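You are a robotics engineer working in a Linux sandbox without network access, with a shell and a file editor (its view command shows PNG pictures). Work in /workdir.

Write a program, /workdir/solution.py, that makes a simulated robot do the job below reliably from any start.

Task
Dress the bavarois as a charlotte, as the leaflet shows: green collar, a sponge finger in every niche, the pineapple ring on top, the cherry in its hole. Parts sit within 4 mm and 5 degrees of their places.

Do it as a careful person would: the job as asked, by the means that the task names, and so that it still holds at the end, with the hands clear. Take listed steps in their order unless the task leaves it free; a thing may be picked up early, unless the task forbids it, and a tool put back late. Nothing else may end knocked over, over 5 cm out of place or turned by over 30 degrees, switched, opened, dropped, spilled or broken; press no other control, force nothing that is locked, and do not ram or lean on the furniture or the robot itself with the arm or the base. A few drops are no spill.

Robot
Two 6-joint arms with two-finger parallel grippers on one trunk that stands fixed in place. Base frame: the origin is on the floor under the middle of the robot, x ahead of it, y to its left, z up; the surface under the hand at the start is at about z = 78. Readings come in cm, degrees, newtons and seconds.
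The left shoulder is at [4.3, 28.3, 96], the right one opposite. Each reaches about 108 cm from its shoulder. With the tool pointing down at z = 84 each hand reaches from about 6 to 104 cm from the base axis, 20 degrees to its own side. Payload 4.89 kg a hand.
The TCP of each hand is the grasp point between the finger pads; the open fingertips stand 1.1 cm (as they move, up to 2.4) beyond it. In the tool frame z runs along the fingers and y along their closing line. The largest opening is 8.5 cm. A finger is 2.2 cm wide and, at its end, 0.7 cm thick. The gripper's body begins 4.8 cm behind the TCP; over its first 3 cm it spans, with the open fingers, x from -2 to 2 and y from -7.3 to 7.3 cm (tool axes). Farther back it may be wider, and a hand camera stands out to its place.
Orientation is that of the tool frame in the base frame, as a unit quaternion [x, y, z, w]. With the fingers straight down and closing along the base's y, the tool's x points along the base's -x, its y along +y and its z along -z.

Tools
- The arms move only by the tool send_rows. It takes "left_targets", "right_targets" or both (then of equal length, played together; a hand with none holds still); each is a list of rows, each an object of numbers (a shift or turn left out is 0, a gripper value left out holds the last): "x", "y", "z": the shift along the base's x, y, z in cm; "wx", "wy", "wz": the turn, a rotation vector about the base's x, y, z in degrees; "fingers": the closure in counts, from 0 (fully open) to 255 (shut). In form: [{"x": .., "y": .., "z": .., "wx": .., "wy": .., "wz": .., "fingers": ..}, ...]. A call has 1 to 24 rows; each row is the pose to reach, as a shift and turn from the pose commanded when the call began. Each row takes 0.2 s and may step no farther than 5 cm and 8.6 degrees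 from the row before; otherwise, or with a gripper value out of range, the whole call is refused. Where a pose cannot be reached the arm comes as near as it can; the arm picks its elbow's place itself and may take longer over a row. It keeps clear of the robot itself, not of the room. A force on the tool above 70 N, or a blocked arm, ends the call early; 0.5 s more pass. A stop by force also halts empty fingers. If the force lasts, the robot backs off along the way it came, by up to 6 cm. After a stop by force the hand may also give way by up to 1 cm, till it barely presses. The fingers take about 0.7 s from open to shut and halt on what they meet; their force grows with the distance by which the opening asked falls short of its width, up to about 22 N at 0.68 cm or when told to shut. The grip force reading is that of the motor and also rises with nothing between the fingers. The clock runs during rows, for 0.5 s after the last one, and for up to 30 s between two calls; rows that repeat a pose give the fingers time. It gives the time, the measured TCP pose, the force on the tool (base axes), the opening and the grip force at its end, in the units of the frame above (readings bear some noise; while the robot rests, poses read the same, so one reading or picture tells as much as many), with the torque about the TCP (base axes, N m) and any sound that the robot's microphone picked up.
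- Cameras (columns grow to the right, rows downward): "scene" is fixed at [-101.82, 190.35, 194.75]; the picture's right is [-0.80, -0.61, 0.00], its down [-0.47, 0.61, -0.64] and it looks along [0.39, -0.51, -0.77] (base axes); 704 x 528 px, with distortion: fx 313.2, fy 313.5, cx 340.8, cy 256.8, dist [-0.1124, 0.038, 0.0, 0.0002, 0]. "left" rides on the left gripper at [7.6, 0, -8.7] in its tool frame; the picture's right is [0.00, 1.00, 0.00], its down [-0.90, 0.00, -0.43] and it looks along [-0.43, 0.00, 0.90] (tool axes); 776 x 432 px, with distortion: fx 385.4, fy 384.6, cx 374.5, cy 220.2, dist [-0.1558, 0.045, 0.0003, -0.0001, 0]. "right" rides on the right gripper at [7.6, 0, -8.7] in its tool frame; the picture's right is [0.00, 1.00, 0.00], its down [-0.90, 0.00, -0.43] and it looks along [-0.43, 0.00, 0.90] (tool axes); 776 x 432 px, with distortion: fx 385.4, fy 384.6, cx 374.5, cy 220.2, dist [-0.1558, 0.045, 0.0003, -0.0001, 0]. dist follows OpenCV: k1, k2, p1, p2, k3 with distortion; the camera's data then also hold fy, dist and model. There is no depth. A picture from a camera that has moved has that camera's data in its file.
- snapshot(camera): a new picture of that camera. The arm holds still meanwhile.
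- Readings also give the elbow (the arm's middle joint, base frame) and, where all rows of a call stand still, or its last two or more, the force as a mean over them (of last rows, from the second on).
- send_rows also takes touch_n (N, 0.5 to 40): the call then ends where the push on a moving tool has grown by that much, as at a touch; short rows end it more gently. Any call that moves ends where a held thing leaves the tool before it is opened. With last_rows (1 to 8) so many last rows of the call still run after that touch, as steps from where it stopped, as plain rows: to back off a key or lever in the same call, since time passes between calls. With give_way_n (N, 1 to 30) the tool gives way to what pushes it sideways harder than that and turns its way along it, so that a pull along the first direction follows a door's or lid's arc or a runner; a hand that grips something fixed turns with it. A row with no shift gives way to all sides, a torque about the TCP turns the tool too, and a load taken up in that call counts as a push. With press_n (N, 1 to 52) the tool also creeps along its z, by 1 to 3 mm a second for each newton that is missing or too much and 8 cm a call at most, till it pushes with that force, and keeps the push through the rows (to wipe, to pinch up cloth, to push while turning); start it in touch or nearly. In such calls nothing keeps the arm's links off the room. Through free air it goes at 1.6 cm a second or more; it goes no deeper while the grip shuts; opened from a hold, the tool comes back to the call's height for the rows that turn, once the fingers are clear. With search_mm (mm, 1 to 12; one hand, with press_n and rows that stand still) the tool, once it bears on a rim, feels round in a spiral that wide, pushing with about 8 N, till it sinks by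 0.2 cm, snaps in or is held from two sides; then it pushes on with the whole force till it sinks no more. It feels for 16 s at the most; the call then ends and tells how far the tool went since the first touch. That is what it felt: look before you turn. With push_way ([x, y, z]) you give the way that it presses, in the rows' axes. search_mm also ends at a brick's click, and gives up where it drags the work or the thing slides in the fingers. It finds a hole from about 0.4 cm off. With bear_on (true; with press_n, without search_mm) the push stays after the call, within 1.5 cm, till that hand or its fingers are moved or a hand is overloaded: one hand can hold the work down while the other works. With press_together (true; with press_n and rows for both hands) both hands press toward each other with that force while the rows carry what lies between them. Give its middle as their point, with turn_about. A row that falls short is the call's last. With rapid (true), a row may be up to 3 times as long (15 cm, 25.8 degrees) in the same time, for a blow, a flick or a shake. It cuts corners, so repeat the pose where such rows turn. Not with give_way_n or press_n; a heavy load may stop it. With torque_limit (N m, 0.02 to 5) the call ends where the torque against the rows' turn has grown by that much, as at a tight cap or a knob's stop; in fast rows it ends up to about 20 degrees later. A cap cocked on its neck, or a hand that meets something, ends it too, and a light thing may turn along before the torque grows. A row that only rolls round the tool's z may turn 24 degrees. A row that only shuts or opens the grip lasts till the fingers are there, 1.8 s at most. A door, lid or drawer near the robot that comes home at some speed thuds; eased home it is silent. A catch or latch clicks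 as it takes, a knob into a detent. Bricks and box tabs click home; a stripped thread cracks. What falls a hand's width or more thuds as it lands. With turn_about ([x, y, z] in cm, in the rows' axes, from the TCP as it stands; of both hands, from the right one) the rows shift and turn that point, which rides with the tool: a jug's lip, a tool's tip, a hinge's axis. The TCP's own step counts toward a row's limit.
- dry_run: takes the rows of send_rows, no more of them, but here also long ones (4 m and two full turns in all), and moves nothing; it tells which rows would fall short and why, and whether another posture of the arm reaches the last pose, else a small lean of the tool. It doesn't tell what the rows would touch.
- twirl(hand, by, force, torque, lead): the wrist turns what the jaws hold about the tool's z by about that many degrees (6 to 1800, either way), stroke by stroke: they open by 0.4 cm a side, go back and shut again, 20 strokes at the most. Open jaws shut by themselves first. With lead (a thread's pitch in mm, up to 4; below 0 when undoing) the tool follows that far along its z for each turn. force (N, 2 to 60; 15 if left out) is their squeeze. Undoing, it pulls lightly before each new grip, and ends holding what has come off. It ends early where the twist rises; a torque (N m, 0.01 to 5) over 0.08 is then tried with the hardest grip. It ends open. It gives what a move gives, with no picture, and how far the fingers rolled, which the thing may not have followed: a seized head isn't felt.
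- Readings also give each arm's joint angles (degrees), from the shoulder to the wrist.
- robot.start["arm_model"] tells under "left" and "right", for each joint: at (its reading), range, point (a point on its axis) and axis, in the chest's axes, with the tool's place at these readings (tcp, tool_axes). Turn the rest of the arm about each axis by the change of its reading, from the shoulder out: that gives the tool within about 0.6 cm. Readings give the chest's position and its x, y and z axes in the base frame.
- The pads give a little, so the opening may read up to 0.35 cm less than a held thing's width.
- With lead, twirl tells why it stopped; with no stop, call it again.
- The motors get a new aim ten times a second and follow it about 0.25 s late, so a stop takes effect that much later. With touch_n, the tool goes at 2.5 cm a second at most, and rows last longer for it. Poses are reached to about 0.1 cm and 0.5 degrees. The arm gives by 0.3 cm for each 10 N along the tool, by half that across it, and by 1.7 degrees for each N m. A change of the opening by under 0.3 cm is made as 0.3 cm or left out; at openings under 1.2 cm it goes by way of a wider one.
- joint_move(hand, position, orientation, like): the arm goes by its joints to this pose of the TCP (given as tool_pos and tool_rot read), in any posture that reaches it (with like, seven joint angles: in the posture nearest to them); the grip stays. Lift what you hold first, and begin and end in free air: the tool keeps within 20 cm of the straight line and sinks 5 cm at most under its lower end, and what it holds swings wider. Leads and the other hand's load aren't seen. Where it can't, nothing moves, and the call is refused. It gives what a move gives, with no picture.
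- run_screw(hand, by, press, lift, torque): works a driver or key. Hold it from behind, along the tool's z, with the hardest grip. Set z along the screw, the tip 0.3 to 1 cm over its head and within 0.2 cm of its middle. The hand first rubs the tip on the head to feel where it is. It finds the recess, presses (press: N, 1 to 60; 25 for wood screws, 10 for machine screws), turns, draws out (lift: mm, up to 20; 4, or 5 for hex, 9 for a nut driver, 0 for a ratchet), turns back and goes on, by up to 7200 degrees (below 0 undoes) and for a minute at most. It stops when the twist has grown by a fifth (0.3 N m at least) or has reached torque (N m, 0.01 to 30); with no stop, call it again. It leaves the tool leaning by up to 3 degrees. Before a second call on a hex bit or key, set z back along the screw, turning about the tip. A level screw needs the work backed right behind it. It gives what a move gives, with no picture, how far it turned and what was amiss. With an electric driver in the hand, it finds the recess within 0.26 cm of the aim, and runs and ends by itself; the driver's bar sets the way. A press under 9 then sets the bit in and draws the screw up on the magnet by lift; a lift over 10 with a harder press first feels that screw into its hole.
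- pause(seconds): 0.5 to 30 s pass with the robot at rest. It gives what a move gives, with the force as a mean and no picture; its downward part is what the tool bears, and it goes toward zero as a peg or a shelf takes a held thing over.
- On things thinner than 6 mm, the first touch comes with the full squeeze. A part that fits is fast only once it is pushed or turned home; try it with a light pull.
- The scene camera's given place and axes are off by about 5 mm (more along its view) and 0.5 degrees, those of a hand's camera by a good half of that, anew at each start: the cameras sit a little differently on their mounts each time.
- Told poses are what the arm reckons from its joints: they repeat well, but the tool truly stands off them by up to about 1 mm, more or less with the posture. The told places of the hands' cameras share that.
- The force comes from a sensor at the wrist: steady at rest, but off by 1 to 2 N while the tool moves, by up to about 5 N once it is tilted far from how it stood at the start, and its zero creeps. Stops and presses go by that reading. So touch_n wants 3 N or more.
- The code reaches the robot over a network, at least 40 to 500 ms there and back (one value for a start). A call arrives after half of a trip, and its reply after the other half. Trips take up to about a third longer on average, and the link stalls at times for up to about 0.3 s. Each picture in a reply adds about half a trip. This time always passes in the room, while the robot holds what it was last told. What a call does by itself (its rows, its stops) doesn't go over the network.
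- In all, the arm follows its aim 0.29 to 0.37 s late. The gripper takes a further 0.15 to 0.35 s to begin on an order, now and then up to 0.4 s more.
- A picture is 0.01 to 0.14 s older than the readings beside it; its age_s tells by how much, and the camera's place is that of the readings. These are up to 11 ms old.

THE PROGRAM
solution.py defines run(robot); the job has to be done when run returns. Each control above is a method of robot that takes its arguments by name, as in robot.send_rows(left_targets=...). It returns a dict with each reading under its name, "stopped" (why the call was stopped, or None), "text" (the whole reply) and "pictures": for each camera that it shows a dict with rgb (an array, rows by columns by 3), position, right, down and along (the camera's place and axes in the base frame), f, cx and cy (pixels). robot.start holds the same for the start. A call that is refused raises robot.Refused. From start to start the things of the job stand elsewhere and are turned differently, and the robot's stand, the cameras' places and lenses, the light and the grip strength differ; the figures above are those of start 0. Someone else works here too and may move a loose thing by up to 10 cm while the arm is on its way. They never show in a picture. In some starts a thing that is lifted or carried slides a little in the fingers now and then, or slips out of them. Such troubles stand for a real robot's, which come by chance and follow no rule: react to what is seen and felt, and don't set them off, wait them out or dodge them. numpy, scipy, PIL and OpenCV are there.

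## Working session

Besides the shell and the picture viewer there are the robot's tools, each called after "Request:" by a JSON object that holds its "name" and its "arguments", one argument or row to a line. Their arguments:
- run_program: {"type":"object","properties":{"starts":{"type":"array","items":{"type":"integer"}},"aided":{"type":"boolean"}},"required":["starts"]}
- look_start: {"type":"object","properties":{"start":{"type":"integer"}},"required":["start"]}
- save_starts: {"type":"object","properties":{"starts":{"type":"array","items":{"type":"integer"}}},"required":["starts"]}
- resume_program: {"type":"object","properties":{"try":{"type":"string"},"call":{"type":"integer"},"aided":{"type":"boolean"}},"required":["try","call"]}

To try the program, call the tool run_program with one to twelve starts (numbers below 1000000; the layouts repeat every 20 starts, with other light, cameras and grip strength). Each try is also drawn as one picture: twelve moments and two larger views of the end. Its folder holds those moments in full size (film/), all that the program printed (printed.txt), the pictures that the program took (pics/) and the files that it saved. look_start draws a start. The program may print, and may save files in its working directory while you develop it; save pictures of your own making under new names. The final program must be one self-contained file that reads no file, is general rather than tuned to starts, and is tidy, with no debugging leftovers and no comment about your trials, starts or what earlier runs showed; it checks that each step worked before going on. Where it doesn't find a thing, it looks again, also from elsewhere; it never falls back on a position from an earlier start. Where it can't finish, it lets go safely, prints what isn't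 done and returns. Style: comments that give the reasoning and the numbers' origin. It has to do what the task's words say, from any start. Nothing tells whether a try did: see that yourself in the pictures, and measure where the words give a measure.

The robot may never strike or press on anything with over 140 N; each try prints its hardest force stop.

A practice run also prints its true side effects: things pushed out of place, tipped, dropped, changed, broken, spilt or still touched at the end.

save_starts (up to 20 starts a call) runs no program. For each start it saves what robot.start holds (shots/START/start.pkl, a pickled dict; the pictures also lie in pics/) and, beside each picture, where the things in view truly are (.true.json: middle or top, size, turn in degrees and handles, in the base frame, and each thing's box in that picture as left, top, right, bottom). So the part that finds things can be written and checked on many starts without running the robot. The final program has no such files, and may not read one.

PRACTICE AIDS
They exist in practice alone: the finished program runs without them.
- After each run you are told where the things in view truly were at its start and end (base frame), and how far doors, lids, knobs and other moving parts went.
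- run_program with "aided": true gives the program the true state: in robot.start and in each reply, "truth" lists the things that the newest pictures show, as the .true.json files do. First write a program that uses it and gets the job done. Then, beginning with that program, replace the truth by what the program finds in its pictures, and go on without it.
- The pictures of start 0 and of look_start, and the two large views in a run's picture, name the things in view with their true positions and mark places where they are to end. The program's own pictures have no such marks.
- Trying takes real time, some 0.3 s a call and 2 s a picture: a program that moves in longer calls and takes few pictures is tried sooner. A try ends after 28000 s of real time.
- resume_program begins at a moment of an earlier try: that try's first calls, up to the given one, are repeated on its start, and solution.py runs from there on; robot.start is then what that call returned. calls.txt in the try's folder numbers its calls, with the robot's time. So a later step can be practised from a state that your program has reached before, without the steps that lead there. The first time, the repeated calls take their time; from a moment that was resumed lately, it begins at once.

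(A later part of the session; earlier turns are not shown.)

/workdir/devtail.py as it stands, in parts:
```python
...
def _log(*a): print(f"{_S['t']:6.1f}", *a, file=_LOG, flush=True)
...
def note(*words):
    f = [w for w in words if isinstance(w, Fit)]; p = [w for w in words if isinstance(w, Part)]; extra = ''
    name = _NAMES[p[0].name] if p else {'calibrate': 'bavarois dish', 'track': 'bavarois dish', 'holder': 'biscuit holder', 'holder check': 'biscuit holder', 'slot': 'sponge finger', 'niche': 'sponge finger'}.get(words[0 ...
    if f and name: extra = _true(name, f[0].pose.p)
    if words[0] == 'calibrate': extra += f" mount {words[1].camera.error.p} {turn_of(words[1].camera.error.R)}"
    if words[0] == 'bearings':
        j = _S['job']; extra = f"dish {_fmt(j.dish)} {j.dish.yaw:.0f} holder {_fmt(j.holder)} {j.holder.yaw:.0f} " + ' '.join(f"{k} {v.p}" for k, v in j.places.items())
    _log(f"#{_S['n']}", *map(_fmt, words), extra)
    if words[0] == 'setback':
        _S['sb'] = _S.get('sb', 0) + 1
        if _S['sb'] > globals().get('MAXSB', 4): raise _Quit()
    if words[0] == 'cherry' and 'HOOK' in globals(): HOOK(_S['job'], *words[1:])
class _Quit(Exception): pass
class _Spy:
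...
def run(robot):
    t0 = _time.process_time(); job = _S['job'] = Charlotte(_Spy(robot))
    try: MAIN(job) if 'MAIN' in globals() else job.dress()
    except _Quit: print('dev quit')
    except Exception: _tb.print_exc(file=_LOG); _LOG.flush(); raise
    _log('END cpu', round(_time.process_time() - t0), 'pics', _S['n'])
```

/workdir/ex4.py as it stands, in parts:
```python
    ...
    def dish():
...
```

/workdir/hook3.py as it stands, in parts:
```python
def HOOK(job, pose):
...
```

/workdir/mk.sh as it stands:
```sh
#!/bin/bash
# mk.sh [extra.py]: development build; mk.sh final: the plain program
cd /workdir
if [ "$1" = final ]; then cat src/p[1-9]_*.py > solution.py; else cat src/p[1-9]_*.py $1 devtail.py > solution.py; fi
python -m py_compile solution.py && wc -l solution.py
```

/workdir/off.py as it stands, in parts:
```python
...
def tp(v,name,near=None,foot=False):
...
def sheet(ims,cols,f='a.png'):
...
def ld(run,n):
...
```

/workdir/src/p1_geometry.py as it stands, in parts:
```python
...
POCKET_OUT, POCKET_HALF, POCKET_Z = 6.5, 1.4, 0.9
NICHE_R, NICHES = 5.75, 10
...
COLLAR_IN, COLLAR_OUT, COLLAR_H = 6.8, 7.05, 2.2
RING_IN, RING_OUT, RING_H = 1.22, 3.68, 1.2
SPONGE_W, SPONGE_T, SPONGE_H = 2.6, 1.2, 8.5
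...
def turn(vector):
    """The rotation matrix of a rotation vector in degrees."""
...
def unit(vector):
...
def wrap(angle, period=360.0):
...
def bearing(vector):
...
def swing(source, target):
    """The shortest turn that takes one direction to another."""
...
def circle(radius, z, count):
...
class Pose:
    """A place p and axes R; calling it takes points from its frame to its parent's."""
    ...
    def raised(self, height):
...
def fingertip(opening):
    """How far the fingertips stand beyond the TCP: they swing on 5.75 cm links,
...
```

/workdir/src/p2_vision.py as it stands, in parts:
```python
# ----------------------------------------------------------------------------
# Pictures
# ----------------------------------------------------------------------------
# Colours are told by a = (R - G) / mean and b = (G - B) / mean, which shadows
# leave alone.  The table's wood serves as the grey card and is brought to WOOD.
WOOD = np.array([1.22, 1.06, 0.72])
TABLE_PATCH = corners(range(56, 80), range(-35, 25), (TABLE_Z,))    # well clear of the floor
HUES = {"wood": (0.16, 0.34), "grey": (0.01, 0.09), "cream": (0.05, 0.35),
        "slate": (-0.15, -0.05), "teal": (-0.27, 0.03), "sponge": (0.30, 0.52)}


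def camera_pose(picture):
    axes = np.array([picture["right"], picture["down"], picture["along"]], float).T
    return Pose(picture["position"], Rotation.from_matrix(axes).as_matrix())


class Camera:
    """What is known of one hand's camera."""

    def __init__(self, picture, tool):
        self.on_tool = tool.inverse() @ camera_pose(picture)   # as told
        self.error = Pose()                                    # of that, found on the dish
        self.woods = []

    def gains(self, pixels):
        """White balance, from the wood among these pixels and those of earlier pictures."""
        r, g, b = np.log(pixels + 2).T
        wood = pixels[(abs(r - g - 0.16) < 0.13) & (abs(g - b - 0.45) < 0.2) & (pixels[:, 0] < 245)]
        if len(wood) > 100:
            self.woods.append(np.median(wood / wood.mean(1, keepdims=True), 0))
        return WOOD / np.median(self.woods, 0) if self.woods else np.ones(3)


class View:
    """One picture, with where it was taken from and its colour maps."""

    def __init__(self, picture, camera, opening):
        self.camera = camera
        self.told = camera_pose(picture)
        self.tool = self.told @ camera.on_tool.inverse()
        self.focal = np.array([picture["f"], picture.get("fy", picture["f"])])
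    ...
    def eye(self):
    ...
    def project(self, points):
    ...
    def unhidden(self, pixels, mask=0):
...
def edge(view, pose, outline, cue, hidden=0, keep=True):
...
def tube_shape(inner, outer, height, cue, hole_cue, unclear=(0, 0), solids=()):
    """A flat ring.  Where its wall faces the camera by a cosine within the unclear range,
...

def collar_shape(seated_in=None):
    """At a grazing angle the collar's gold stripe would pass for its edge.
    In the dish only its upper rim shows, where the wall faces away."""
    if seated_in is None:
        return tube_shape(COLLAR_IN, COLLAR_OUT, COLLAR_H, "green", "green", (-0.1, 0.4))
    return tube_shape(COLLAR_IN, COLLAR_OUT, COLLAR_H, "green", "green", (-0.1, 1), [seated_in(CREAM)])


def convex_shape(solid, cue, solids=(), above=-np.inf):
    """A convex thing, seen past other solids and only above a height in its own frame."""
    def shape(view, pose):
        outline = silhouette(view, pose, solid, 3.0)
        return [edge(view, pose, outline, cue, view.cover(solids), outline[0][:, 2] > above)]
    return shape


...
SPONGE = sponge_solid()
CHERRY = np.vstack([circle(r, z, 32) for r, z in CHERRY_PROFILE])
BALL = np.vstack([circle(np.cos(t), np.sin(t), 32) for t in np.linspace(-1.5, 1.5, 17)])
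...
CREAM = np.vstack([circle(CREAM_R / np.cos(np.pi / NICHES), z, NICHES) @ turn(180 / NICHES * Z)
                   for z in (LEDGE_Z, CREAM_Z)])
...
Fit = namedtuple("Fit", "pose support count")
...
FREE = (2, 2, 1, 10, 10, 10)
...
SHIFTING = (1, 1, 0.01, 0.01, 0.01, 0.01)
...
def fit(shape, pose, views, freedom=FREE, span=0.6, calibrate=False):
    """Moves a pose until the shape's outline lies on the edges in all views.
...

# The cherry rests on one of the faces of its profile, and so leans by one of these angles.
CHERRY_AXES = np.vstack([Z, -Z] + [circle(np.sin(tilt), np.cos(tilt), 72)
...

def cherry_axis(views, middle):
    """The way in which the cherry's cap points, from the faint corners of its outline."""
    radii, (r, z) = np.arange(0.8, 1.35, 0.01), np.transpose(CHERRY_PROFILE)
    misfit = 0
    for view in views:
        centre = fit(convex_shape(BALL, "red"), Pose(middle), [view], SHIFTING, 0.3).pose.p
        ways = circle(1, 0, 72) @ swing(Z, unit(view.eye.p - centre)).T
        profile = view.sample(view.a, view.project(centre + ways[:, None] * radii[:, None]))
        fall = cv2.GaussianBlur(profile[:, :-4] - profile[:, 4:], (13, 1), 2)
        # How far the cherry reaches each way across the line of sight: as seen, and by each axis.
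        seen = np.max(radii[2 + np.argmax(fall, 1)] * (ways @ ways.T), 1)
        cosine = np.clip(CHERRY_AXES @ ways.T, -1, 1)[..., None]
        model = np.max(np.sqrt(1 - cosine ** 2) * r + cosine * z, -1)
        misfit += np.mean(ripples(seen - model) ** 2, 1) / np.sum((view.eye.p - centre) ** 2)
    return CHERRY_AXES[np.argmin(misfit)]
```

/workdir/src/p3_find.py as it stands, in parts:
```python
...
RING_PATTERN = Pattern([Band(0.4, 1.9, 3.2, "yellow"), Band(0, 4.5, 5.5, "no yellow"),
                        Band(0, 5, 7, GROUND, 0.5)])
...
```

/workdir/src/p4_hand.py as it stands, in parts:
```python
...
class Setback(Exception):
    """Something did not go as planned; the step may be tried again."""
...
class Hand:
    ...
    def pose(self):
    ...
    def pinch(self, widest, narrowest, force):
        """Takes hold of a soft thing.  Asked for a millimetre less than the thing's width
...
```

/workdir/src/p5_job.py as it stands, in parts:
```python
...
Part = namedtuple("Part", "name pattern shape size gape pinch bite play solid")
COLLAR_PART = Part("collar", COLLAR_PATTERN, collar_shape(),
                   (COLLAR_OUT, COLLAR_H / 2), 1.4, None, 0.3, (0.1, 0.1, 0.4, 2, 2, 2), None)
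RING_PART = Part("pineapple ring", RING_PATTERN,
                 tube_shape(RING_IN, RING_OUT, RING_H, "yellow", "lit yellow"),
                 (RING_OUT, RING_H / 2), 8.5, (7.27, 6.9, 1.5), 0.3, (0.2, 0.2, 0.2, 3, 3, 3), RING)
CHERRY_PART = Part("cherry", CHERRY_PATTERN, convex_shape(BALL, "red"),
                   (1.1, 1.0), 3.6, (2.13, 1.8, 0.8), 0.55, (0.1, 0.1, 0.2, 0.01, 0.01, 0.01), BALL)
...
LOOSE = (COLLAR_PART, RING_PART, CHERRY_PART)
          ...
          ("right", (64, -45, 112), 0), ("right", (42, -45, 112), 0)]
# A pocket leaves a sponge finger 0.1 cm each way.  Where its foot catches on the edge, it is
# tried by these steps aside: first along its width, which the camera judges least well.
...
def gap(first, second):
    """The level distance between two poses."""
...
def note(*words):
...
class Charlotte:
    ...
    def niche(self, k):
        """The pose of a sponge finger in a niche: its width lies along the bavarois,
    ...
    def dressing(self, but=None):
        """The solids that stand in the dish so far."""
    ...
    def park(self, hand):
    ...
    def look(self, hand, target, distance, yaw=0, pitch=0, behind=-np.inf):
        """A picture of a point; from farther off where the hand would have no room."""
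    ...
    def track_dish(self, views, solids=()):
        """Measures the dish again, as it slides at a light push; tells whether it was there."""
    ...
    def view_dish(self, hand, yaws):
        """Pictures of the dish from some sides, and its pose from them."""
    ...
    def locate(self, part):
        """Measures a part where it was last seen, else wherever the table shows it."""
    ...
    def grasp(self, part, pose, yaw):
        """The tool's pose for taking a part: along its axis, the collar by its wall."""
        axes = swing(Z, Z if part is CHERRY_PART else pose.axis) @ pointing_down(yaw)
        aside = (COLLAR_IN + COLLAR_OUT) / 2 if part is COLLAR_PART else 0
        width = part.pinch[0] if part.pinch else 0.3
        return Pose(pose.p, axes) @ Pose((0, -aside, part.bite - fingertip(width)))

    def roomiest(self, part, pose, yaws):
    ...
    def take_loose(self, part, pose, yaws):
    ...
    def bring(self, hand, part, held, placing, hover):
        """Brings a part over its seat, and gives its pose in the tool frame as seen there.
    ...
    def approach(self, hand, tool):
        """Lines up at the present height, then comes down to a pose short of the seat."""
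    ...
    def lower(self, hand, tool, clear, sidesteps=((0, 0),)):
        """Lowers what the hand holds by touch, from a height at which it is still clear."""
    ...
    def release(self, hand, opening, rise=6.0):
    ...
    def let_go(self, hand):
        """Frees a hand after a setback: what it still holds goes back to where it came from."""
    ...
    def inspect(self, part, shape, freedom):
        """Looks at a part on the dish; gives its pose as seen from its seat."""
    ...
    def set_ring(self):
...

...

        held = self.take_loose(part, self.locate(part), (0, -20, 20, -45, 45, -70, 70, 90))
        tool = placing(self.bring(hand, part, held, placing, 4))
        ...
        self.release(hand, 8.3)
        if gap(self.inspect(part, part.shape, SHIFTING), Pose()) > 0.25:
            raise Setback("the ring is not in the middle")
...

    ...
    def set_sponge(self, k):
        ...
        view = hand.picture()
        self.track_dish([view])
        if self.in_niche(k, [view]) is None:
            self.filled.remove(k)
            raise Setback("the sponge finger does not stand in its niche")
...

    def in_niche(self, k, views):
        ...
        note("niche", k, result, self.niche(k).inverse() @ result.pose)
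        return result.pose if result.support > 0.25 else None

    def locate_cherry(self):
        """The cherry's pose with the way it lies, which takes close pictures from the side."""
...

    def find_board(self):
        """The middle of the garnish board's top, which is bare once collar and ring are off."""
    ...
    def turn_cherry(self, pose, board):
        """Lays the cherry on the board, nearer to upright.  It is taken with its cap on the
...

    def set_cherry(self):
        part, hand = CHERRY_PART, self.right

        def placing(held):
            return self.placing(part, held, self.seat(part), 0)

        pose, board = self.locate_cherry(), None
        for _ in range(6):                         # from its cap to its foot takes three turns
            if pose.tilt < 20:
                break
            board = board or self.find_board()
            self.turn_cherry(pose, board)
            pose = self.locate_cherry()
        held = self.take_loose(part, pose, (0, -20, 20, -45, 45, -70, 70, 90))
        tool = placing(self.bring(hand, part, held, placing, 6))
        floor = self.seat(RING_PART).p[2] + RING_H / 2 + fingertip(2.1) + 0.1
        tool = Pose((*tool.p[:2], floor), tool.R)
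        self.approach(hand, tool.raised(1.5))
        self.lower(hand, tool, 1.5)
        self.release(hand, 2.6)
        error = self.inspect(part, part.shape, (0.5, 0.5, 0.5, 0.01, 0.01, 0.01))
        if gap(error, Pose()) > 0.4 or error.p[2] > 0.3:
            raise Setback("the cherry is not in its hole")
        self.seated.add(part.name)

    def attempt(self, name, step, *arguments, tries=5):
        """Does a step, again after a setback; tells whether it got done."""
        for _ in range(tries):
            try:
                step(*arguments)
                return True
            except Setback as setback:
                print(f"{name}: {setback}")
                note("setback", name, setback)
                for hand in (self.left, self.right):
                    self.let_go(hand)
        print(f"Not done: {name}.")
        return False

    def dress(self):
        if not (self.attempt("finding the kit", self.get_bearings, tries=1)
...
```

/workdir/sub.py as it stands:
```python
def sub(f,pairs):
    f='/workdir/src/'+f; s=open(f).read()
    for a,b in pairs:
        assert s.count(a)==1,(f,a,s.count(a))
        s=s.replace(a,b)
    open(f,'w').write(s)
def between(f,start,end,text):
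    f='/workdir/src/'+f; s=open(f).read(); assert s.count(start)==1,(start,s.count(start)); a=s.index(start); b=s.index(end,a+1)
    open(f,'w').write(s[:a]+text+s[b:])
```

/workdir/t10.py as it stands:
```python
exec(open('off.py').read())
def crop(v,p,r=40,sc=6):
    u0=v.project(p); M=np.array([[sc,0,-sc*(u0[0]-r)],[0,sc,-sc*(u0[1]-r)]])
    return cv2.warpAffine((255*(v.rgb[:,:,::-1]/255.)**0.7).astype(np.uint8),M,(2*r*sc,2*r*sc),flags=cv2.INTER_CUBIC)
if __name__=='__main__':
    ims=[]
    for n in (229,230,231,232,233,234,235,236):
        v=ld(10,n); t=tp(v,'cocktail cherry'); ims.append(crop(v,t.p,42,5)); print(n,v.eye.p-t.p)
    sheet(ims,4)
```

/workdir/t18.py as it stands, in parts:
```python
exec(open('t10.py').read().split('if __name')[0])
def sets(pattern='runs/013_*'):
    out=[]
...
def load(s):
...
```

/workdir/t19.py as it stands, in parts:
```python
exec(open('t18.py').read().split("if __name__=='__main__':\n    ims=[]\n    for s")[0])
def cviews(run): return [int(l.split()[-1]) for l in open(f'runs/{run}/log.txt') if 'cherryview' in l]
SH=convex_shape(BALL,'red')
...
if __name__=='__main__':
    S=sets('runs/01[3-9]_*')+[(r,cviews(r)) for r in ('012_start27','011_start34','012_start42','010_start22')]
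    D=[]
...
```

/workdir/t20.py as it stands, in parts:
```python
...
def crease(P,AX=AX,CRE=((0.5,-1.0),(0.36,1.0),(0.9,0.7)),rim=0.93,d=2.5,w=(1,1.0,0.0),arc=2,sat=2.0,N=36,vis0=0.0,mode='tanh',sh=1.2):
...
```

```bash
cd /workdir && python - <<'E'
s=open('src/p2_vision.py').read()
s=s[:s.index('# The cherry rests on one')]+'''# ----------------------------------------------------------------------------
# Which way the cherry lies
# ----------------------------------------------------------------------------
# It rests on one of the faces of its profile, and so leans by one of these angles.
CHERRY_AXES = np.vstack([Z, -Z] + [circle(np.sin(tilt), np.cos(tilt), 72)
                                   for tilt in np.radians([42, 76, 104, 151])])
# Its outline is all but round, but its foot, its shoulder and the dimple in its cap
# each show as a crease.  Here they are for each of those axes.
CREASES = np.array([[circle(radius, z, 60) @ swing(Z, axis).T
                     for radius, z in ((0.49, -1.0), (0.9, 0.7), (0.38, 0.97))]
                    for axis in CHERRY_AXES])


def edge_odds(view, ways):
    """For lines that run these ways, the log odds at each pixel that an edge follows them:
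    how much steeper the picture is there than 3 pixels to either side.  Mere shading gives 0."""
    image = np.dstack([view.light, 0.5 * view.a])
    y, x = np.mgrid[-9:10, -9:10]
    for way in np.radians(ways):
        along, across = x * np.cos(way) + y * np.sin(way), y * np.cos(way) - x * np.sin(way)
        narrow, wide = (np.exp(-((across / width) ** 2 + (along / 2) ** 2) / 2) for width in (0.8, 3))
        steepness = np.sum(cv2.filter2D(image, -1, across * narrow) ** 2, 2) + 1e-4
        yield np.log(0.5 + 0.5 * steepness / cv2.filter2D(steepness, -1, wide / wide.sum()))


def cherry_axis(views, middle):
    """The way in which the cherry's cap points: the axis whose creases the views bear out best."""
    scores = 0
    for view in views:
        centre = fit(convex_shape(BALL, "red"), Pose(middle), [view], SHIFTING, 0.3).pose.p
        pixels = view.project(centre + CREASES)
        along = np.roll(pixels, -1, 2) - np.roll(pixels, 1, 2)
        # The rim mirrors the table, so only creases within 60 degrees of the middle count.
        weights = np.linalg.norm(along, axis=3) * (unit(CREASES) @ unit(view.eye.p - centre) > 0.5)
        odds = np.array(list(edge_odds(view, range(0, 180, 15))))
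        ways = np.int32(np.round(np.degrees(np.arctan2(along[..., 1], along[..., 0])) / 15)) % 12
        columns, rows = np.clip(np.int32(np.round(pixels)), 3, np.flip(view.size) - 4).transpose(3, 0, 1, 2)
        # For the same reason the middle is known only to 3 pixels.
        scores += np.max([np.sum(weights * odds[ways, rows + j, columns + i], (1, 2))
                          for i in range(-3, 4) for j in range(-3, 4)], 0)
    return CHERRY_AXES[np.argmax(scores)]


'''
open('src/p2_vision.py','w').write(s)
E
cat > t26.py <<'E'
exec(open('t19.py').read().split("if __name__=='__main__':\n    S=")[0])
src=open('src/p2_vision.py').read(); src=src[src.index('def cherry_axis'):].replace('return CHERRY_AXES[np.argmax(scores)]','return scores'); exec(src)
AX=CHERRY_AXES; TILT=np.round(np.degrees(np.arccos(AX[:,2])))
S=sets('runs/013_*')+[(r,cviews(r)) for r in ('012_start27','011_start34','012_start42','010_start22')]
for s in S:
    vs,t=load(s)
    if len(vs)==8: vs=[vs[i] for i in (0,1,2,7)]
    t0=time.time(); sc=cherry_axis(vs,fit(SH,t,vs,FREE,0.4).pose.p); i=np.argmax(sc); j=np.argmax(np.where(AX@AX[i]<0.94,sc,-1e9))
    print(s[0],s[1][-1],'hole' if t.p[2]>82 else '',t.t,'->',TILT[i],round(bearing(AX[i])),round(sc[i]),'rival',TILT[j],round(sc[j]),'%.1fs'%(time.time()-t0))
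E
python t26.py
cat > t27.py <<'E'
exec(open('t10.py').read().split('if __name')[0])
import re
ims=[]
for d in sorted(glob.glob('runs/01[0-9]_*')):
    for l in open(d+'/log.txt'):
        if 'inspect cherry' in l:
            n=int(re.search(r'#(\d+)',l).group(1)); vs=[ld(os.path.basename(d),k) for k in (n-1,n)]
            t=tp(vs[1],'cocktail cherry') or tp(vs[0],'cocktail cherry'); dish=vs[1].dish
            print(d,len(vs[1].r['filled']),t.t,end=' ')
            seat=dish.raised(7.9); niches=[(dish@Pose(R=turn(36*k*Z))@Pose((NICHE_R,0,POCKET_Z+SPONGE_H/2),turn(90*Z)))(SPONGE) for k in vs[1].r['filled']]
            for sh in (convex_shape(BALL,'red'),convex_shape(BALL,'red',above=0.2),convex_shape(CHERRY,'red',above=0.2),convex_shape(CHERRY,'red',above=-0.1)):
                f=fit(sh,seat,vs,(0.5,0.5,0.5,.01,.01,.01),0.8); print(f.pose.p-t.p,'%.2f'%f.support,end=' | ')
            print(); ims+=[crop(v,t.p,50,3) for v in vs]
sheet(ims,6)
E
python t27.py
```

```text
013_start46 43  0 -> 0.0 0 461 rival 104.0 97 2.4s
013_start46 61  104 -> 104.0 -90 137 rival 151.0 78 2.4s
013_start46 74  0 -> 0.0 0 447 rival 104.0 90 2.4s
013_start46 90 hole 0 -> 0.0 0 129 rival 180.0 52 2.5s
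013_start46 107 hole 0 -> 0.0 0 132 rival 180.0 60 2.4s
013_start46 124 hole 0 -> 180.0 -180 47 rival 151.0 32 2.3s
013_start46 141 hole 0 -> 0.0 0 176 rival 180.0 59 2.4s
013_start49 38  104 -> 104.0 25 189 rival 104.0 70 2.5s
013_start49 56  180 -> 180.0 -180 193 rival 104.0 34 2.6s
013_start49 69  104 -> 104.0 75 190 rival 42.0 70 2.5s
013_start49 82  42 -> 42.0 75 305 rival 151.0 49 2.6s
013_start49 95  0 -> 0.0 0 452 rival 104.0 96 2.5s
013_start49 111 hole 0 -> 0.0 0 244 rival 180.0 49 2.5s
013_start49 128 hole 0 -> 0.0 0 236 rival 180.0 45 2.4s
013_start49 145 hole 0 -> 0.0 0 246 rival 180.0 48 2.4s
013_start49 162 hole 0 -> 0.0 0 238 rival 180.0 44 2.5s
013_start54 38  104 -> 104.0 -175 244 rival 104.0 71 2.4s
013_start54 56  42 -> 42.0 150 413 rival 151.0 72 2.5s
013_start54 69  0 -> 0.0 0 401 rival 104.0 76 2.4s
013_start54 85 hole 0 -> 0.0 0 169 rival 180.0 37 2.5s
013_start54 96 hole 0 -> 0.0 0 165 rival 180.0 36 2.5s
013_start54 107 hole 0 -> 0.0 0 185 rival 180.0 34 2.3s
013_start54 124 hole 0 -> 0.0 0 185 rival 180.0 37 2.5s
013_start58 44  0 -> 0.0 0 285 rival 104.0 115 2.5s
013_start58 60 hole 0 -> 0.0 0 160 rival 180.0 42 2.5s
013_start58 77 hole 0 -> 0.0 0 131 rival 42.0 35 2.4s
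013_start58 94 hole 0 -> 0.0 0 124 rival 180.0 35 2.4s
013_start62 41  180 -> 180.0 -180 199 rival 76.0 34 2.5s
013_start62 59  104 -> 104.0 85 148 rival 151.0 76 2.4s
013_start62 72  42 -> 42.0 90 313 rival 151.0 52 2.3s
013_start62 85  42 -> 42.0 -130 428 rival 104.0 69 2.5s
013_start62 98  0 -> 0.0 0 413 rival 104.0 83 2.4s
013_start62 114 hole 0 -> 0.0 0 201 rival 76.0 37 2.4s
013_start62 131 hole 0 -> 0.0 0 221 rival 180.0 44 2.4s
013_start62 148 hole 0 -> 0.0 0 170 rival 180.0 30 2.5s
013_start62 165 hole 0 -> 0.0 0 95 rival 42.0 19 2.6s
012_start27 28  0 -> 0.0 0 300 rival 104.0 94 3.7s
011_start34 94  104 -> 104.0 -175 233 rival 76.0 80 3.5s
012_start42 28  180 -> 180.0 -180 281 rival 104.0 34 3.7s
010_start22 234  180 -> 180.0 -180 253 rival 104.0 54 3.6s
runs/011_start34 10 104 [-0.08 -0.12  0.01] 0.59 | [-0.23 -0.02  0.4 ] 1.00 | [-0.23 -0.02  0.14] 0.93 | [-0.17 -0.08 -0.01] 0.76 | 
runs/013_start46 0 0 [-0.07 -0.11  0.4 ] 0.62 | [ 0.03 -0.11  0.46] 1.00 | [ 0.04 -0.11  0.19] 1.00 | [-0.   -0.12  0.2 ] 0.76 | 
runs/013_start49 0 0 [-0.09  0.05  0.33] 0.76 | [-0.02  0.03  0.35] 1.00 | [-0.03  0.03  0.11] 1.00 | [ 0.03 -0.01 -0.02] 0.61 | 
runs/013_start54 0 0 [-0.02  0.01  0.45] 0.67 | [0.05 0.01 0.51] 1.00 | [0.04 0.01 0.26] 0.93 | [ 0.1  -0.02  0.16] 0.76 | 
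runs/013_start58 0 0 [-0.18 -0.11  0.41] 0.65 | [-0.08 -0.14  0.46] 1.00 | [-0.08 -0.13  0.21] 1.00 | [-0.11 -0.15  0.21] 0.79 | 
runs/013_start62 0 0 [-0.16 -0.02  0.35] 0.73 | [-0.08 -0.01  0.4 ] 1.00 | [-0.09 -0.01  0.16] 1.00 | [-0.05 -0.06  0.03] 0.89 | 
```

View /workdir/a.png

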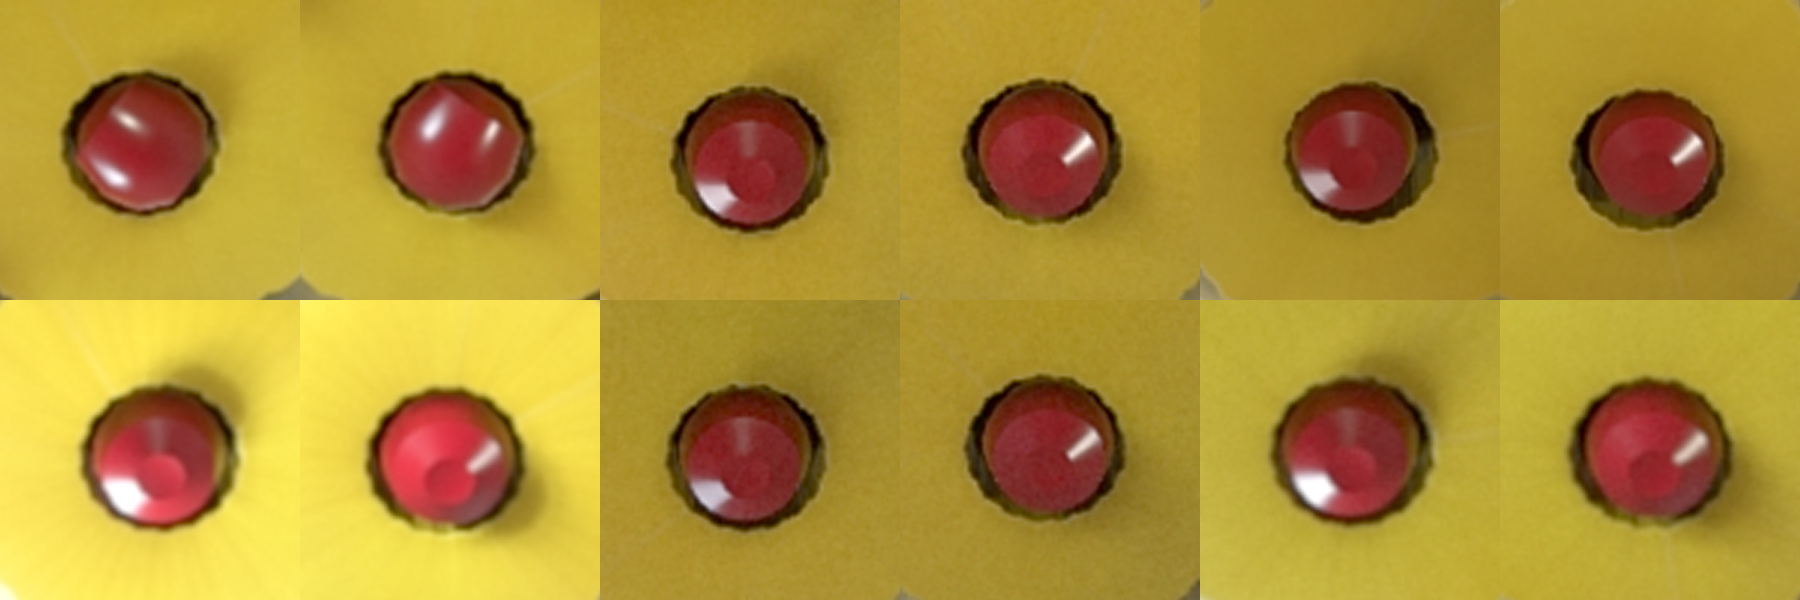

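```bash
cd /workdir && grep -il leaflet *.py; ls pics runs/002_start0 runs/003_start2 runs/004_start1 | head -90
```

```text
solution.py
pics:

runs/002_start0:
calls.txt
film
film.png
pics
printed.txt
snap_1.pkl
snap_2.pkl
snap_3.pkl
snap_4.pkl
snap_5.pkl
snap_6.pkl
snap_7.pkl
snap_8.pkl
snap_9.pkl
solution.py

runs/003_start2:
calls.txt
film
film.png
pics
printed.txt
snap_cherry0.pkl
snap_cherry1.pkl
snap_cherry2.pkl
snap_cherry3.pkl
snap_cherry4.pkl
snap_collar0.pkl
snap_collar1.pkl
snap_collar2.pkl
snap_collar3.pkl
snap_collar4.pkl
snap_dish0.pkl
snap_dish1.pkl
snap_dish10.pkl
snap_dish11.pkl
snap_dish2.pkl
snap_dish3.pkl
snap_dish4.pkl
snap_dish5.pkl
snap_dish6.pkl
snap_dish7.pkl
snap_dish8.pkl
snap_dish9.pkl
snap_holder0.pkl
snap_holder1.pkl
snap_holder2.pkl
snap_holder3.pkl
snap_holder4.pkl
snap_holder5.pkl
snap_holder6.pkl
snap_holder7.pkl
snap_ldish0.pkl
snap_ldish1.pkl
snap_ldish2.pkl
snap_ldish3.pkl
snap_ldish4.pkl
snap_ldish5.pkl
snap_ring0.pkl
snap_ring1.pkl
snap_ring2.pkl
snap_ring3.pkl
snap_ring4.pkl
solution.py

runs/004_start1:
calls.txt
film
film.png
log.txt
pics
printed.txt
snap_c0.pkl
snap_c1.pkl
snap_c2.pkl
snap_c3.pkl
snap_c4.pkl
snap_c5.pkl
snap_f00.pkl
snap_f01.pkl
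snap_f02.pkl
snap_f03.pkl
snap_f04.pkl
snap_f05.pkl
snap_f10.pkl
snap_f11.pkl
snap_f12.pkl
```

```bash
cd /workdir && cat > t28.py <<'E'
exec(open('off.py').read())
best=[]
for f in sorted(glob.glob('runs/003_*/snap_*.pkl')+glob.glob('runs/002_*/snap_*.pkl')+glob.glob('runs/004_*/snap_*.pkl')):
    r=pickle.load(open(f,'rb'))
    try: h,p=list(r['pictures'].items())[0]
    except Exception: continue
    for t in r.get('truth') or []:
        if t['name']=='leaflet' and h!='scene':
            b=t.get('box'); best.append(((b[2]-b[0])*(b[3]-b[1]),p['along'][2],f,b))
best.sort(key=lambda x:-x[1]); print(*best[:8],sep='\n')
f=max(best[:6])[2]; p=list(pickle.load(open(f,'rb'))['pictures'].values())[0]
cv2.imwrite('a.png',cv2.resize(p['rgb'][::-1,::-1,::-1],None,fx=2.2,fy=2.2,interpolation=cv2.INTER_CUBIC))
E
python t28.py
```

```text
Traceback (most recent call last):
  File "/workdir/t28.py", line 9, in <module>
    b=t.get('box'); best.append(((b[2]-b[0])*(b[3]-b[1]),p['along'][2],f,b))
                                  ~^^^
TypeError: 'NoneType' object is not subscriptable
```

View /workdir/a.png

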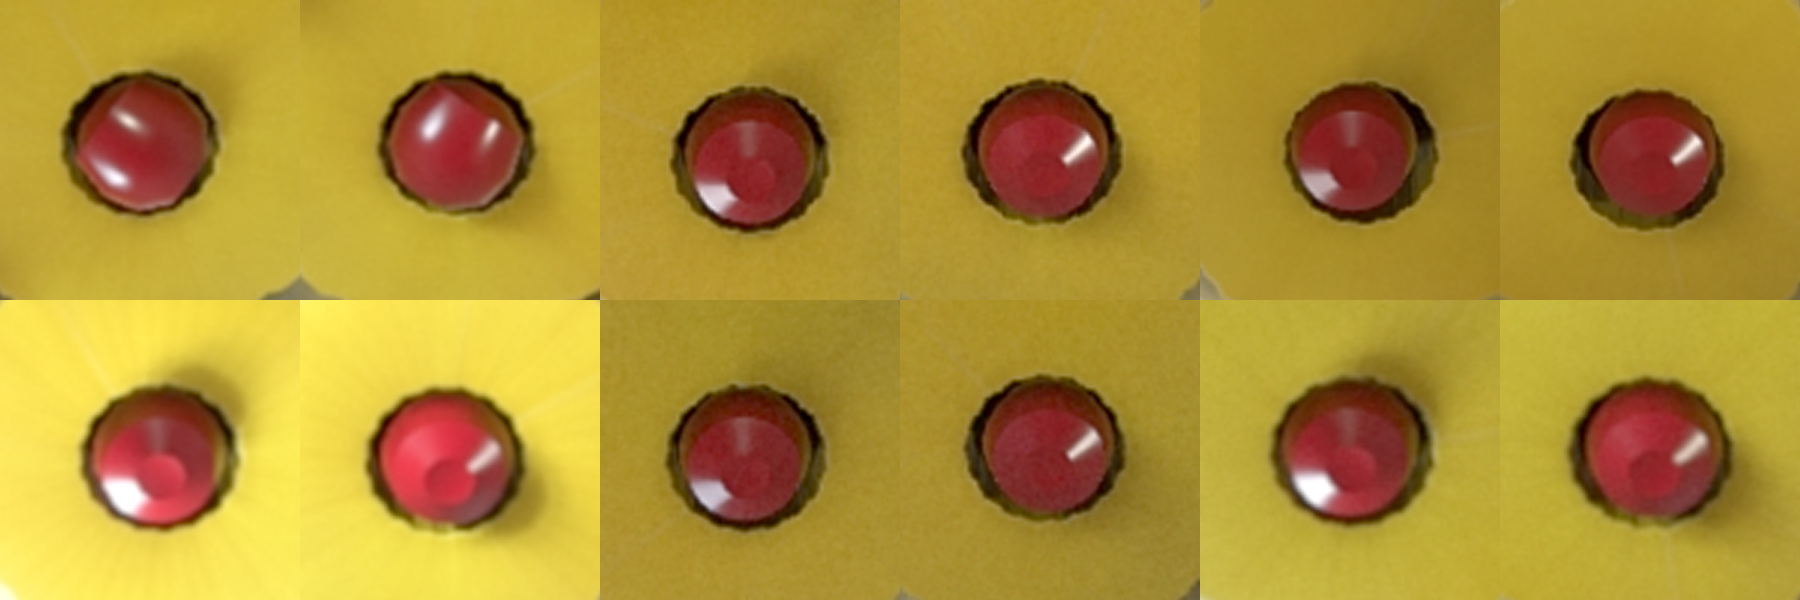

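```bash
cd /workdir && cat > t28.py <<'E'
exec(open('off.py').read())
run='013_start49'; L=np.array([85.5,-1.5]); 
u,v=np.meshgrid(np.arange(23,-23,-0.03),np.arange(26.5,0,-0.028))
pts=np.dstack([L[0]-9.6+0.36*v,L[1]+u,78+v])
out=np.zeros(u.shape+(3,),np.uint8); q=np.zeros(u.shape)
for n in list(range(1,14))+[34,39,40,41,42]:
    w=ld(run,n); px=w.project(pts); d=pts-w.eye.p; r=np.linalg.norm(d,axis=2)
    s=w.unhidden(px)*abs(d@np.array([-0.94,0,0.34]))/r**2*(d@w.eye.axis/r>0.6)
    im=cv2.remap(w.rgb,np.float32(px),None,cv2.INTER_CUBIC); m=s>q; out[m]=im[m]; q[m]=s[m]
cv2.imwrite('a.png',(255*(out[:,:,::-1]/255.)**0.7).astype(np.uint8))
E
python t28.py
```

```text
(no output)
```

View /workdir/a.png

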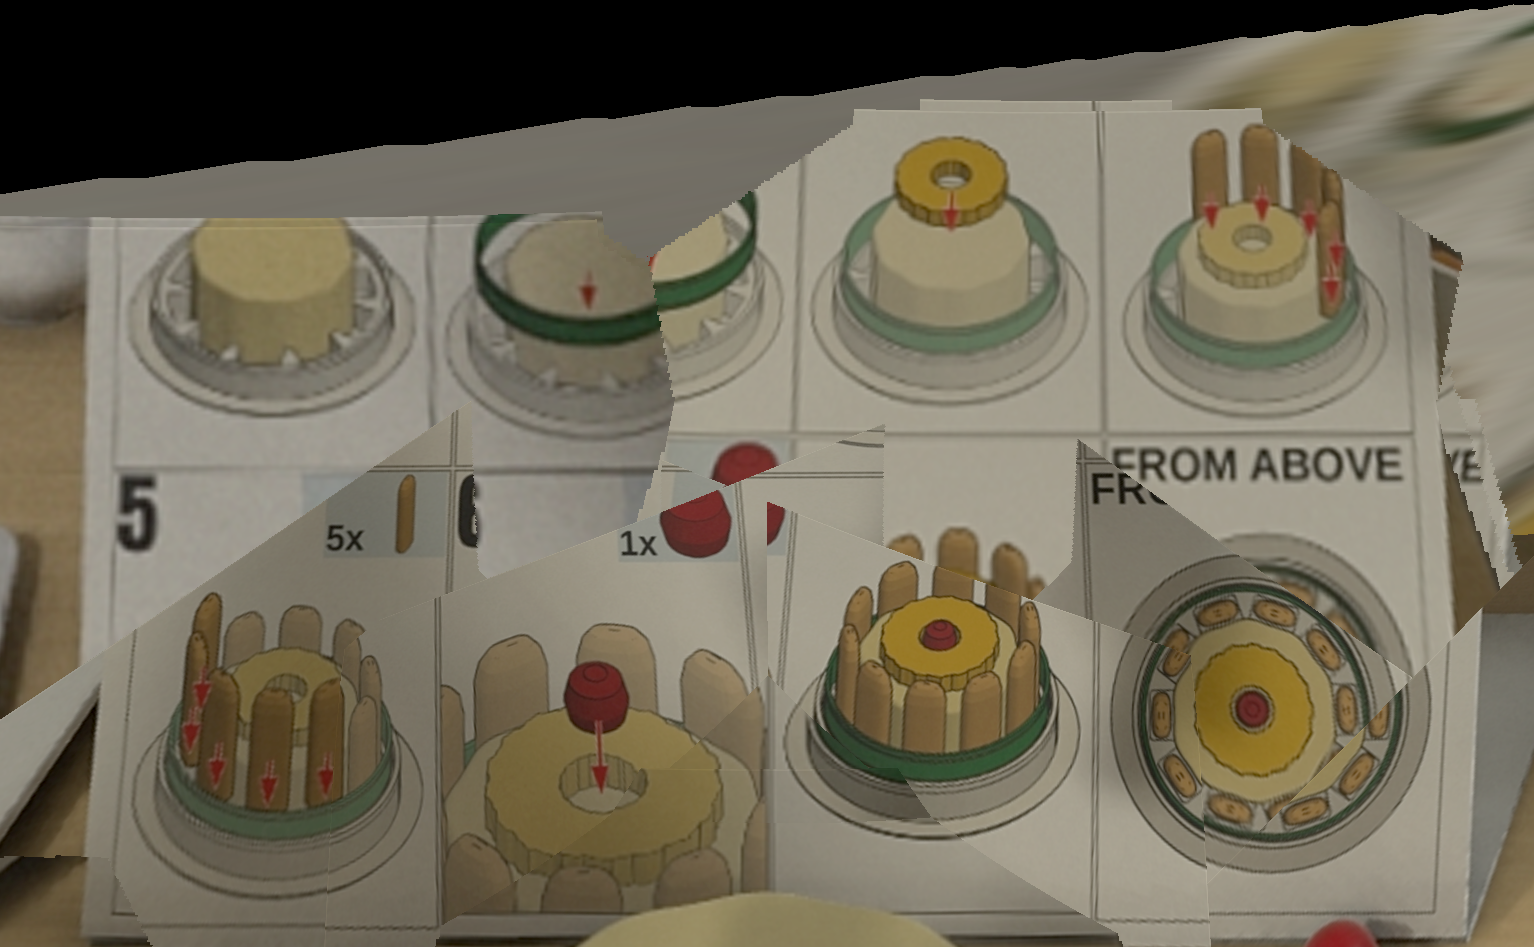

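```bash
cd /workdir && python - <<'E'
exec(open('sub.py').read())
between('p5_job.py','    def locate_cherry(self):','    def find_board(','''    def lie(self, pose):
        """The pose of the cherry at this place with the way it lies, from close pictures."""
        self.places.pop(CHERRY_PART.name, None)    # the open jaws come down beside it
        views = [self.look(self.right, pose.p, 14, yaw, pitch, pose.p[0] + 1.1)
                 for yaw, pitch in ((-50, 30), (0, 30), (50, 30), (0, -20))]
        self.places[CHERRY_PART.name] = pose
        result = fit(CHERRY_PART.shape, pose, views, SHIFTING, 0.4)
        if result.support < 0.3:
            note("lie", CHERRY_PART, result)
            raise Setback("the cherry is no longer where it was")
        pose = Pose(result.pose.p, swing(Z, cherry_axis(views, result.pose.p)))
        note("axis", CHERRY_PART, Fit(pose, result.support, result.count), bearing(pose.axis))
        return pose

''')
s=open('src/p5_job.py').read()
s=s[:s.index('    def set_cherry(self):')]+'''    def set_cherry(self):
        part, hand = CHERRY_PART, self.right

        def placing(held):
            return self.above_ring(self.placing(part, held, self.seat(part), 0))

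        board = None
        for _ in range(7):                         # from its cap to its foot takes three turns
            pose = self.lie(self.locate(part))
            if pose.tilt < 20:
                break
            board = board or self.find_board()
            self.turn_cherry(pose, board)
        else:
            raise Setback("the cherry does not stay on its foot")
        held = self.take_loose(part, pose, ANY_YAW)
        tool = placing(self.bring(hand, part, held, placing, 5))
        self.approach(hand, tool.raised(1.5))
        self.lower(hand, tool, 1.5)
        self.release(hand, 2.6)
        if gap(self.inspect(part, part.shape, SHIFTING), Pose()) > 0.5:
            raise Setback("the cherry is not in its hole")
        if self.lie(self.seat(part)).tilt > 20:
            raise Setback("the cherry has tipped over in its hole")
        self.seated.add(part.name)

    def review(self):
        """A last look at the whole, as later steps may have disturbed earlier ones."""
        views = self.view_dish(self.right, (-60, 0, 60))
        faults = [f"sponge finger {k + 1}" for k in sorted(self.filled) if not self.in_niche(k, views)]
        for part, shape in ((COLLAR_PART, collar_shape(self.dish, self.dressing())),
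                            (RING_PART, ring_shape(self.dressing()[1:]))):
            result = fit(shape, self.seat(part), views, SHIFTING)
            note("review", part, result)
            if part.name in self.seated and (result.support < 0.3
                                             or gap(result.pose, self.seat(part)) > 0.4):
                faults.append(part.name)
        if faults:
            raise Setback(f"no longer in place: {', '.join(faults)}")

    def attempt(self, name, step, *arguments, tries=5):
        """Does a step, again after a setback; tells whether it got done."""
        for _ in range(tries):
            try:
                step(*arguments)
                return True
            except (Setback, self.right.robot.Refused) as setback:
                print(f"{name}: {setback}")
                note("setback", name, setback)
                for hand in (self.left, self.right):
                    self.let_go(hand)
        return False

    def dress(self):
        """The leaflet's steps.  The rest is left where the collar fails, as it could not be
        put on afterwards; the cherry is left where there is no ring to hold it."""
        if (self.attempt("finding the kit", self.get_bearings, tries=2)
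                and all(self.attempt(f"{hand.side} camera", self.calibrate, hand)
                        for hand in (self.left, self.right))
                and self.attempt("collar", self.set_collar)):
            has_ring = self.attempt("pineapple ring", self.set_ring)
            for k in range(NICHES):
                self.attempt(f"sponge finger {k + 1}", self.set_sponge, k, tries=4)
            if has_ring:
                self.attempt("cherry", self.set_cherry)
            self.attempt("last look", self.review, tries=1)
        for hand in (self.left, self.right):
            self.park(hand)
        missing = [part.name for part in LOOSE if part.name not in self.seated]
        missing += [f"sponge finger {k + 1}" for k in range(NICHES) if k not in self.filled]
        print(f"Not done: {', '.join(missing)}." if missing else "All parts are on the charlotte.")


def run(robot):
    Charlotte(robot).dress()
'''
open('src/p5_job.py','w').write(s)
sub('p5_job.py',[
('''        return Pose(pose.p, axes) @ Pose((0, -aside, part.bite - fingertip(width)))
''','''        tool = Pose(pose.p, axes) @ Pose((0, -aside, part.bite - fingertip(width)))
        return self.above_ring(tool) if part is CHERRY_PART else tool

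    def above_ring(self, tool):
        """The jaws do not fit into the ring's hole, so round the cherry they stay 1 mm above it."""
        lowest = self.seat(RING_PART).p[2] + RING_H / 2 + 0.1 + fingertip(CHERRY_PART.pinch[0])
        return tool.raised(max(lowest - tool.p[2], 0)) if gap(tool, self.dish) < RING_OUT else tool
'''),
('''self.locate(part), (0, -20, 20, -45, 45, -70, 70, 90))''','''self.locate(part), ANY_YAW)'''),
('''# A pocket leaves a sponge''','''ANY_YAW = (0, -20, 20, -45, 45, -70, 70, 90)       # for a round part, the handiest first
# A pocket leaves a sponge'''),
('''        if self.in_niche(k, [view]) is None:
''','''        if not (self.in_niche(k, [view]) or self.in_niche(k, self.view_dish(hand, (-45, 45)))):
'''),
('''        return result.pose if result.support > 0.25 else None
''','''        return result.support > 0.25
'''),
('''RING_PART = Part("pineapple ring", RING_PATTERN,
                 tube_shape(RING_IN, RING_OUT, RING_H, "yellow", "lit yellow"),
''','''RING_PART = Part("pineapple ring", RING_PATTERN, ring_shape(),
'''),
('''            self.track_dish([view])
''' if False else '''        if gap(self.inspect(part, part.shape, SHIFTING), Pose()) > 0.25:''','''        if gap(self.inspect(part, part.shape, SHIFTING), Pose()) > 0.25:'''),
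])
between('p2_vision.py','def collar_shape(','def convex_shape(','''def collar_shape(seated_in=None, solids=()):
    """At a grazing angle the collar's gold stripe would pass for its edge.
    In the dish only its upper rim shows, where the wall faces away."""
    if seated_in is None:
        return tube_shape(COLLAR_IN, COLLAR_OUT, COLLAR_H, "green", "green", (-0.1, 0.4))
    return tube_shape(COLLAR_IN, COLLAR_OUT, COLLAR_H, "green", "green", (-0.1, 1),
                      [seated_in(CREAM), *solids])


def ring_shape(solids=()):
    return tube_shape(RING_IN, RING_OUT, RING_H, "yellow", "lit yellow", solids=solids)


''')
sub('p5_job.py',[('''        for part, shape in ((COLLAR_PART, collar_shape(self.dish, self.dressing())),
                            (RING_PART, ring_shape(self.dressing()[1:]))):
''','''        sponges = [self.niche(k)(SPONGE) for k in self.filled]
        for part, shape in ((COLLAR_PART, collar_shape(self.dish, sponges)),
                            (RING_PART, ring_shape(sponges))):
''')])
E
python - <<'E'
s=open('/workdir/devtail.py').read()
s=s.replace("    if words[0] == 'cherry' and 'HOOK' in globals(): HOOK(_S['job'], *words[1:])\n","")
s=s.replace("    _log('END cpu'","""    for t in _S['truth']: pass
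    _log('END cpu'""") if False else s
s=s.replace("globals().get('MAXSB', 4)","globals().get('MAXSB', 8)")
open('/workdir/devtail.py','w').write(s)
E
./mk.sh; df -h /workdir | tail -1; du -sh runs
```

```text
1430 solution.py
/dev/vda        252G  3.2G   78G   4% /
1.7G	runs
```

```bash
cd /workdir && ls runs/013_start49 | grep -v pkl; ls runs/013_start49/film | head -30; tail -3 runs/013_start49/calls.txt | cut -c1-300; ls runs/013_start49/pics | tail -5; python - <<'E'
s=open('/workdir/devtail.py').read()
s=s.replace("            for t in _S['truth']:\n                if t['name'] in","            if sum(t['name'] == 'bavarois dish' for t in _S['truth']) and k == 'snapshot': _S['final'] = _S['truth']\n            for t in _S['truth']:\n                if t['name'] in")
s=s.replace("    _log('END cpu'","    _verdict()\n    _log('END cpu'")
s=s.replace("class _Quit(","""def _verdict():
    T = _S.get('final')
    if not T: return
    d = [t for t in T if t['name'] == 'bavarois dish'][0]; c = np.array(d['centre'][:2]); out = []; fs = []
    for t in T:
        z = {'green collar': 81.9, 'pineapple ring': 85.5, 'cocktail cherry': 85.9}.get(t['name']); p = np.array(t['centre'])
        if z: out.append(f"{t['name'][-6:]} {np.linalg.norm(p - (*c, z)):.2f}/{t['tilt']}")
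        if t['name'] == 'sponge finger':
            b = d['yaw'] + 36 * round((bearing(p[:2] - c) - d['yaw']) / 36)
            fs.append((np.linalg.norm(p - (*(c + 5.75 * (turn(b * Z) @ X)[:2]), 83.15)), abs(wrap(t['yaw'] - b - 90, 180)), t['tilt']))
    _log('VERDICT', *out, 'fingers', len(fs), 'max off/yaw/tilt', np.max(fs, 0) if fs else '')
class _Quit(""")
open('/workdir/devtail.py','w').write(s)
E
./mk.sh
```

```text
calls.txt
film
film.png
log.txt
pics
printed.txt
solution.py
00_0s.png
01_42s.png
02_92s.png
03_137s.png
04_196s.png
05_278s.png
06_431s.png
07_593s.png
08_735s.png
09_860s.png
10_1063s.png
11_1232s.png
707 1228.2 s send_rows
708 1228.4 s snapshot
709 1231.8 s send_rows
761_right.png
764_right.json
764_right.png
767_right.json
767_right.png
1443 solution.py
```

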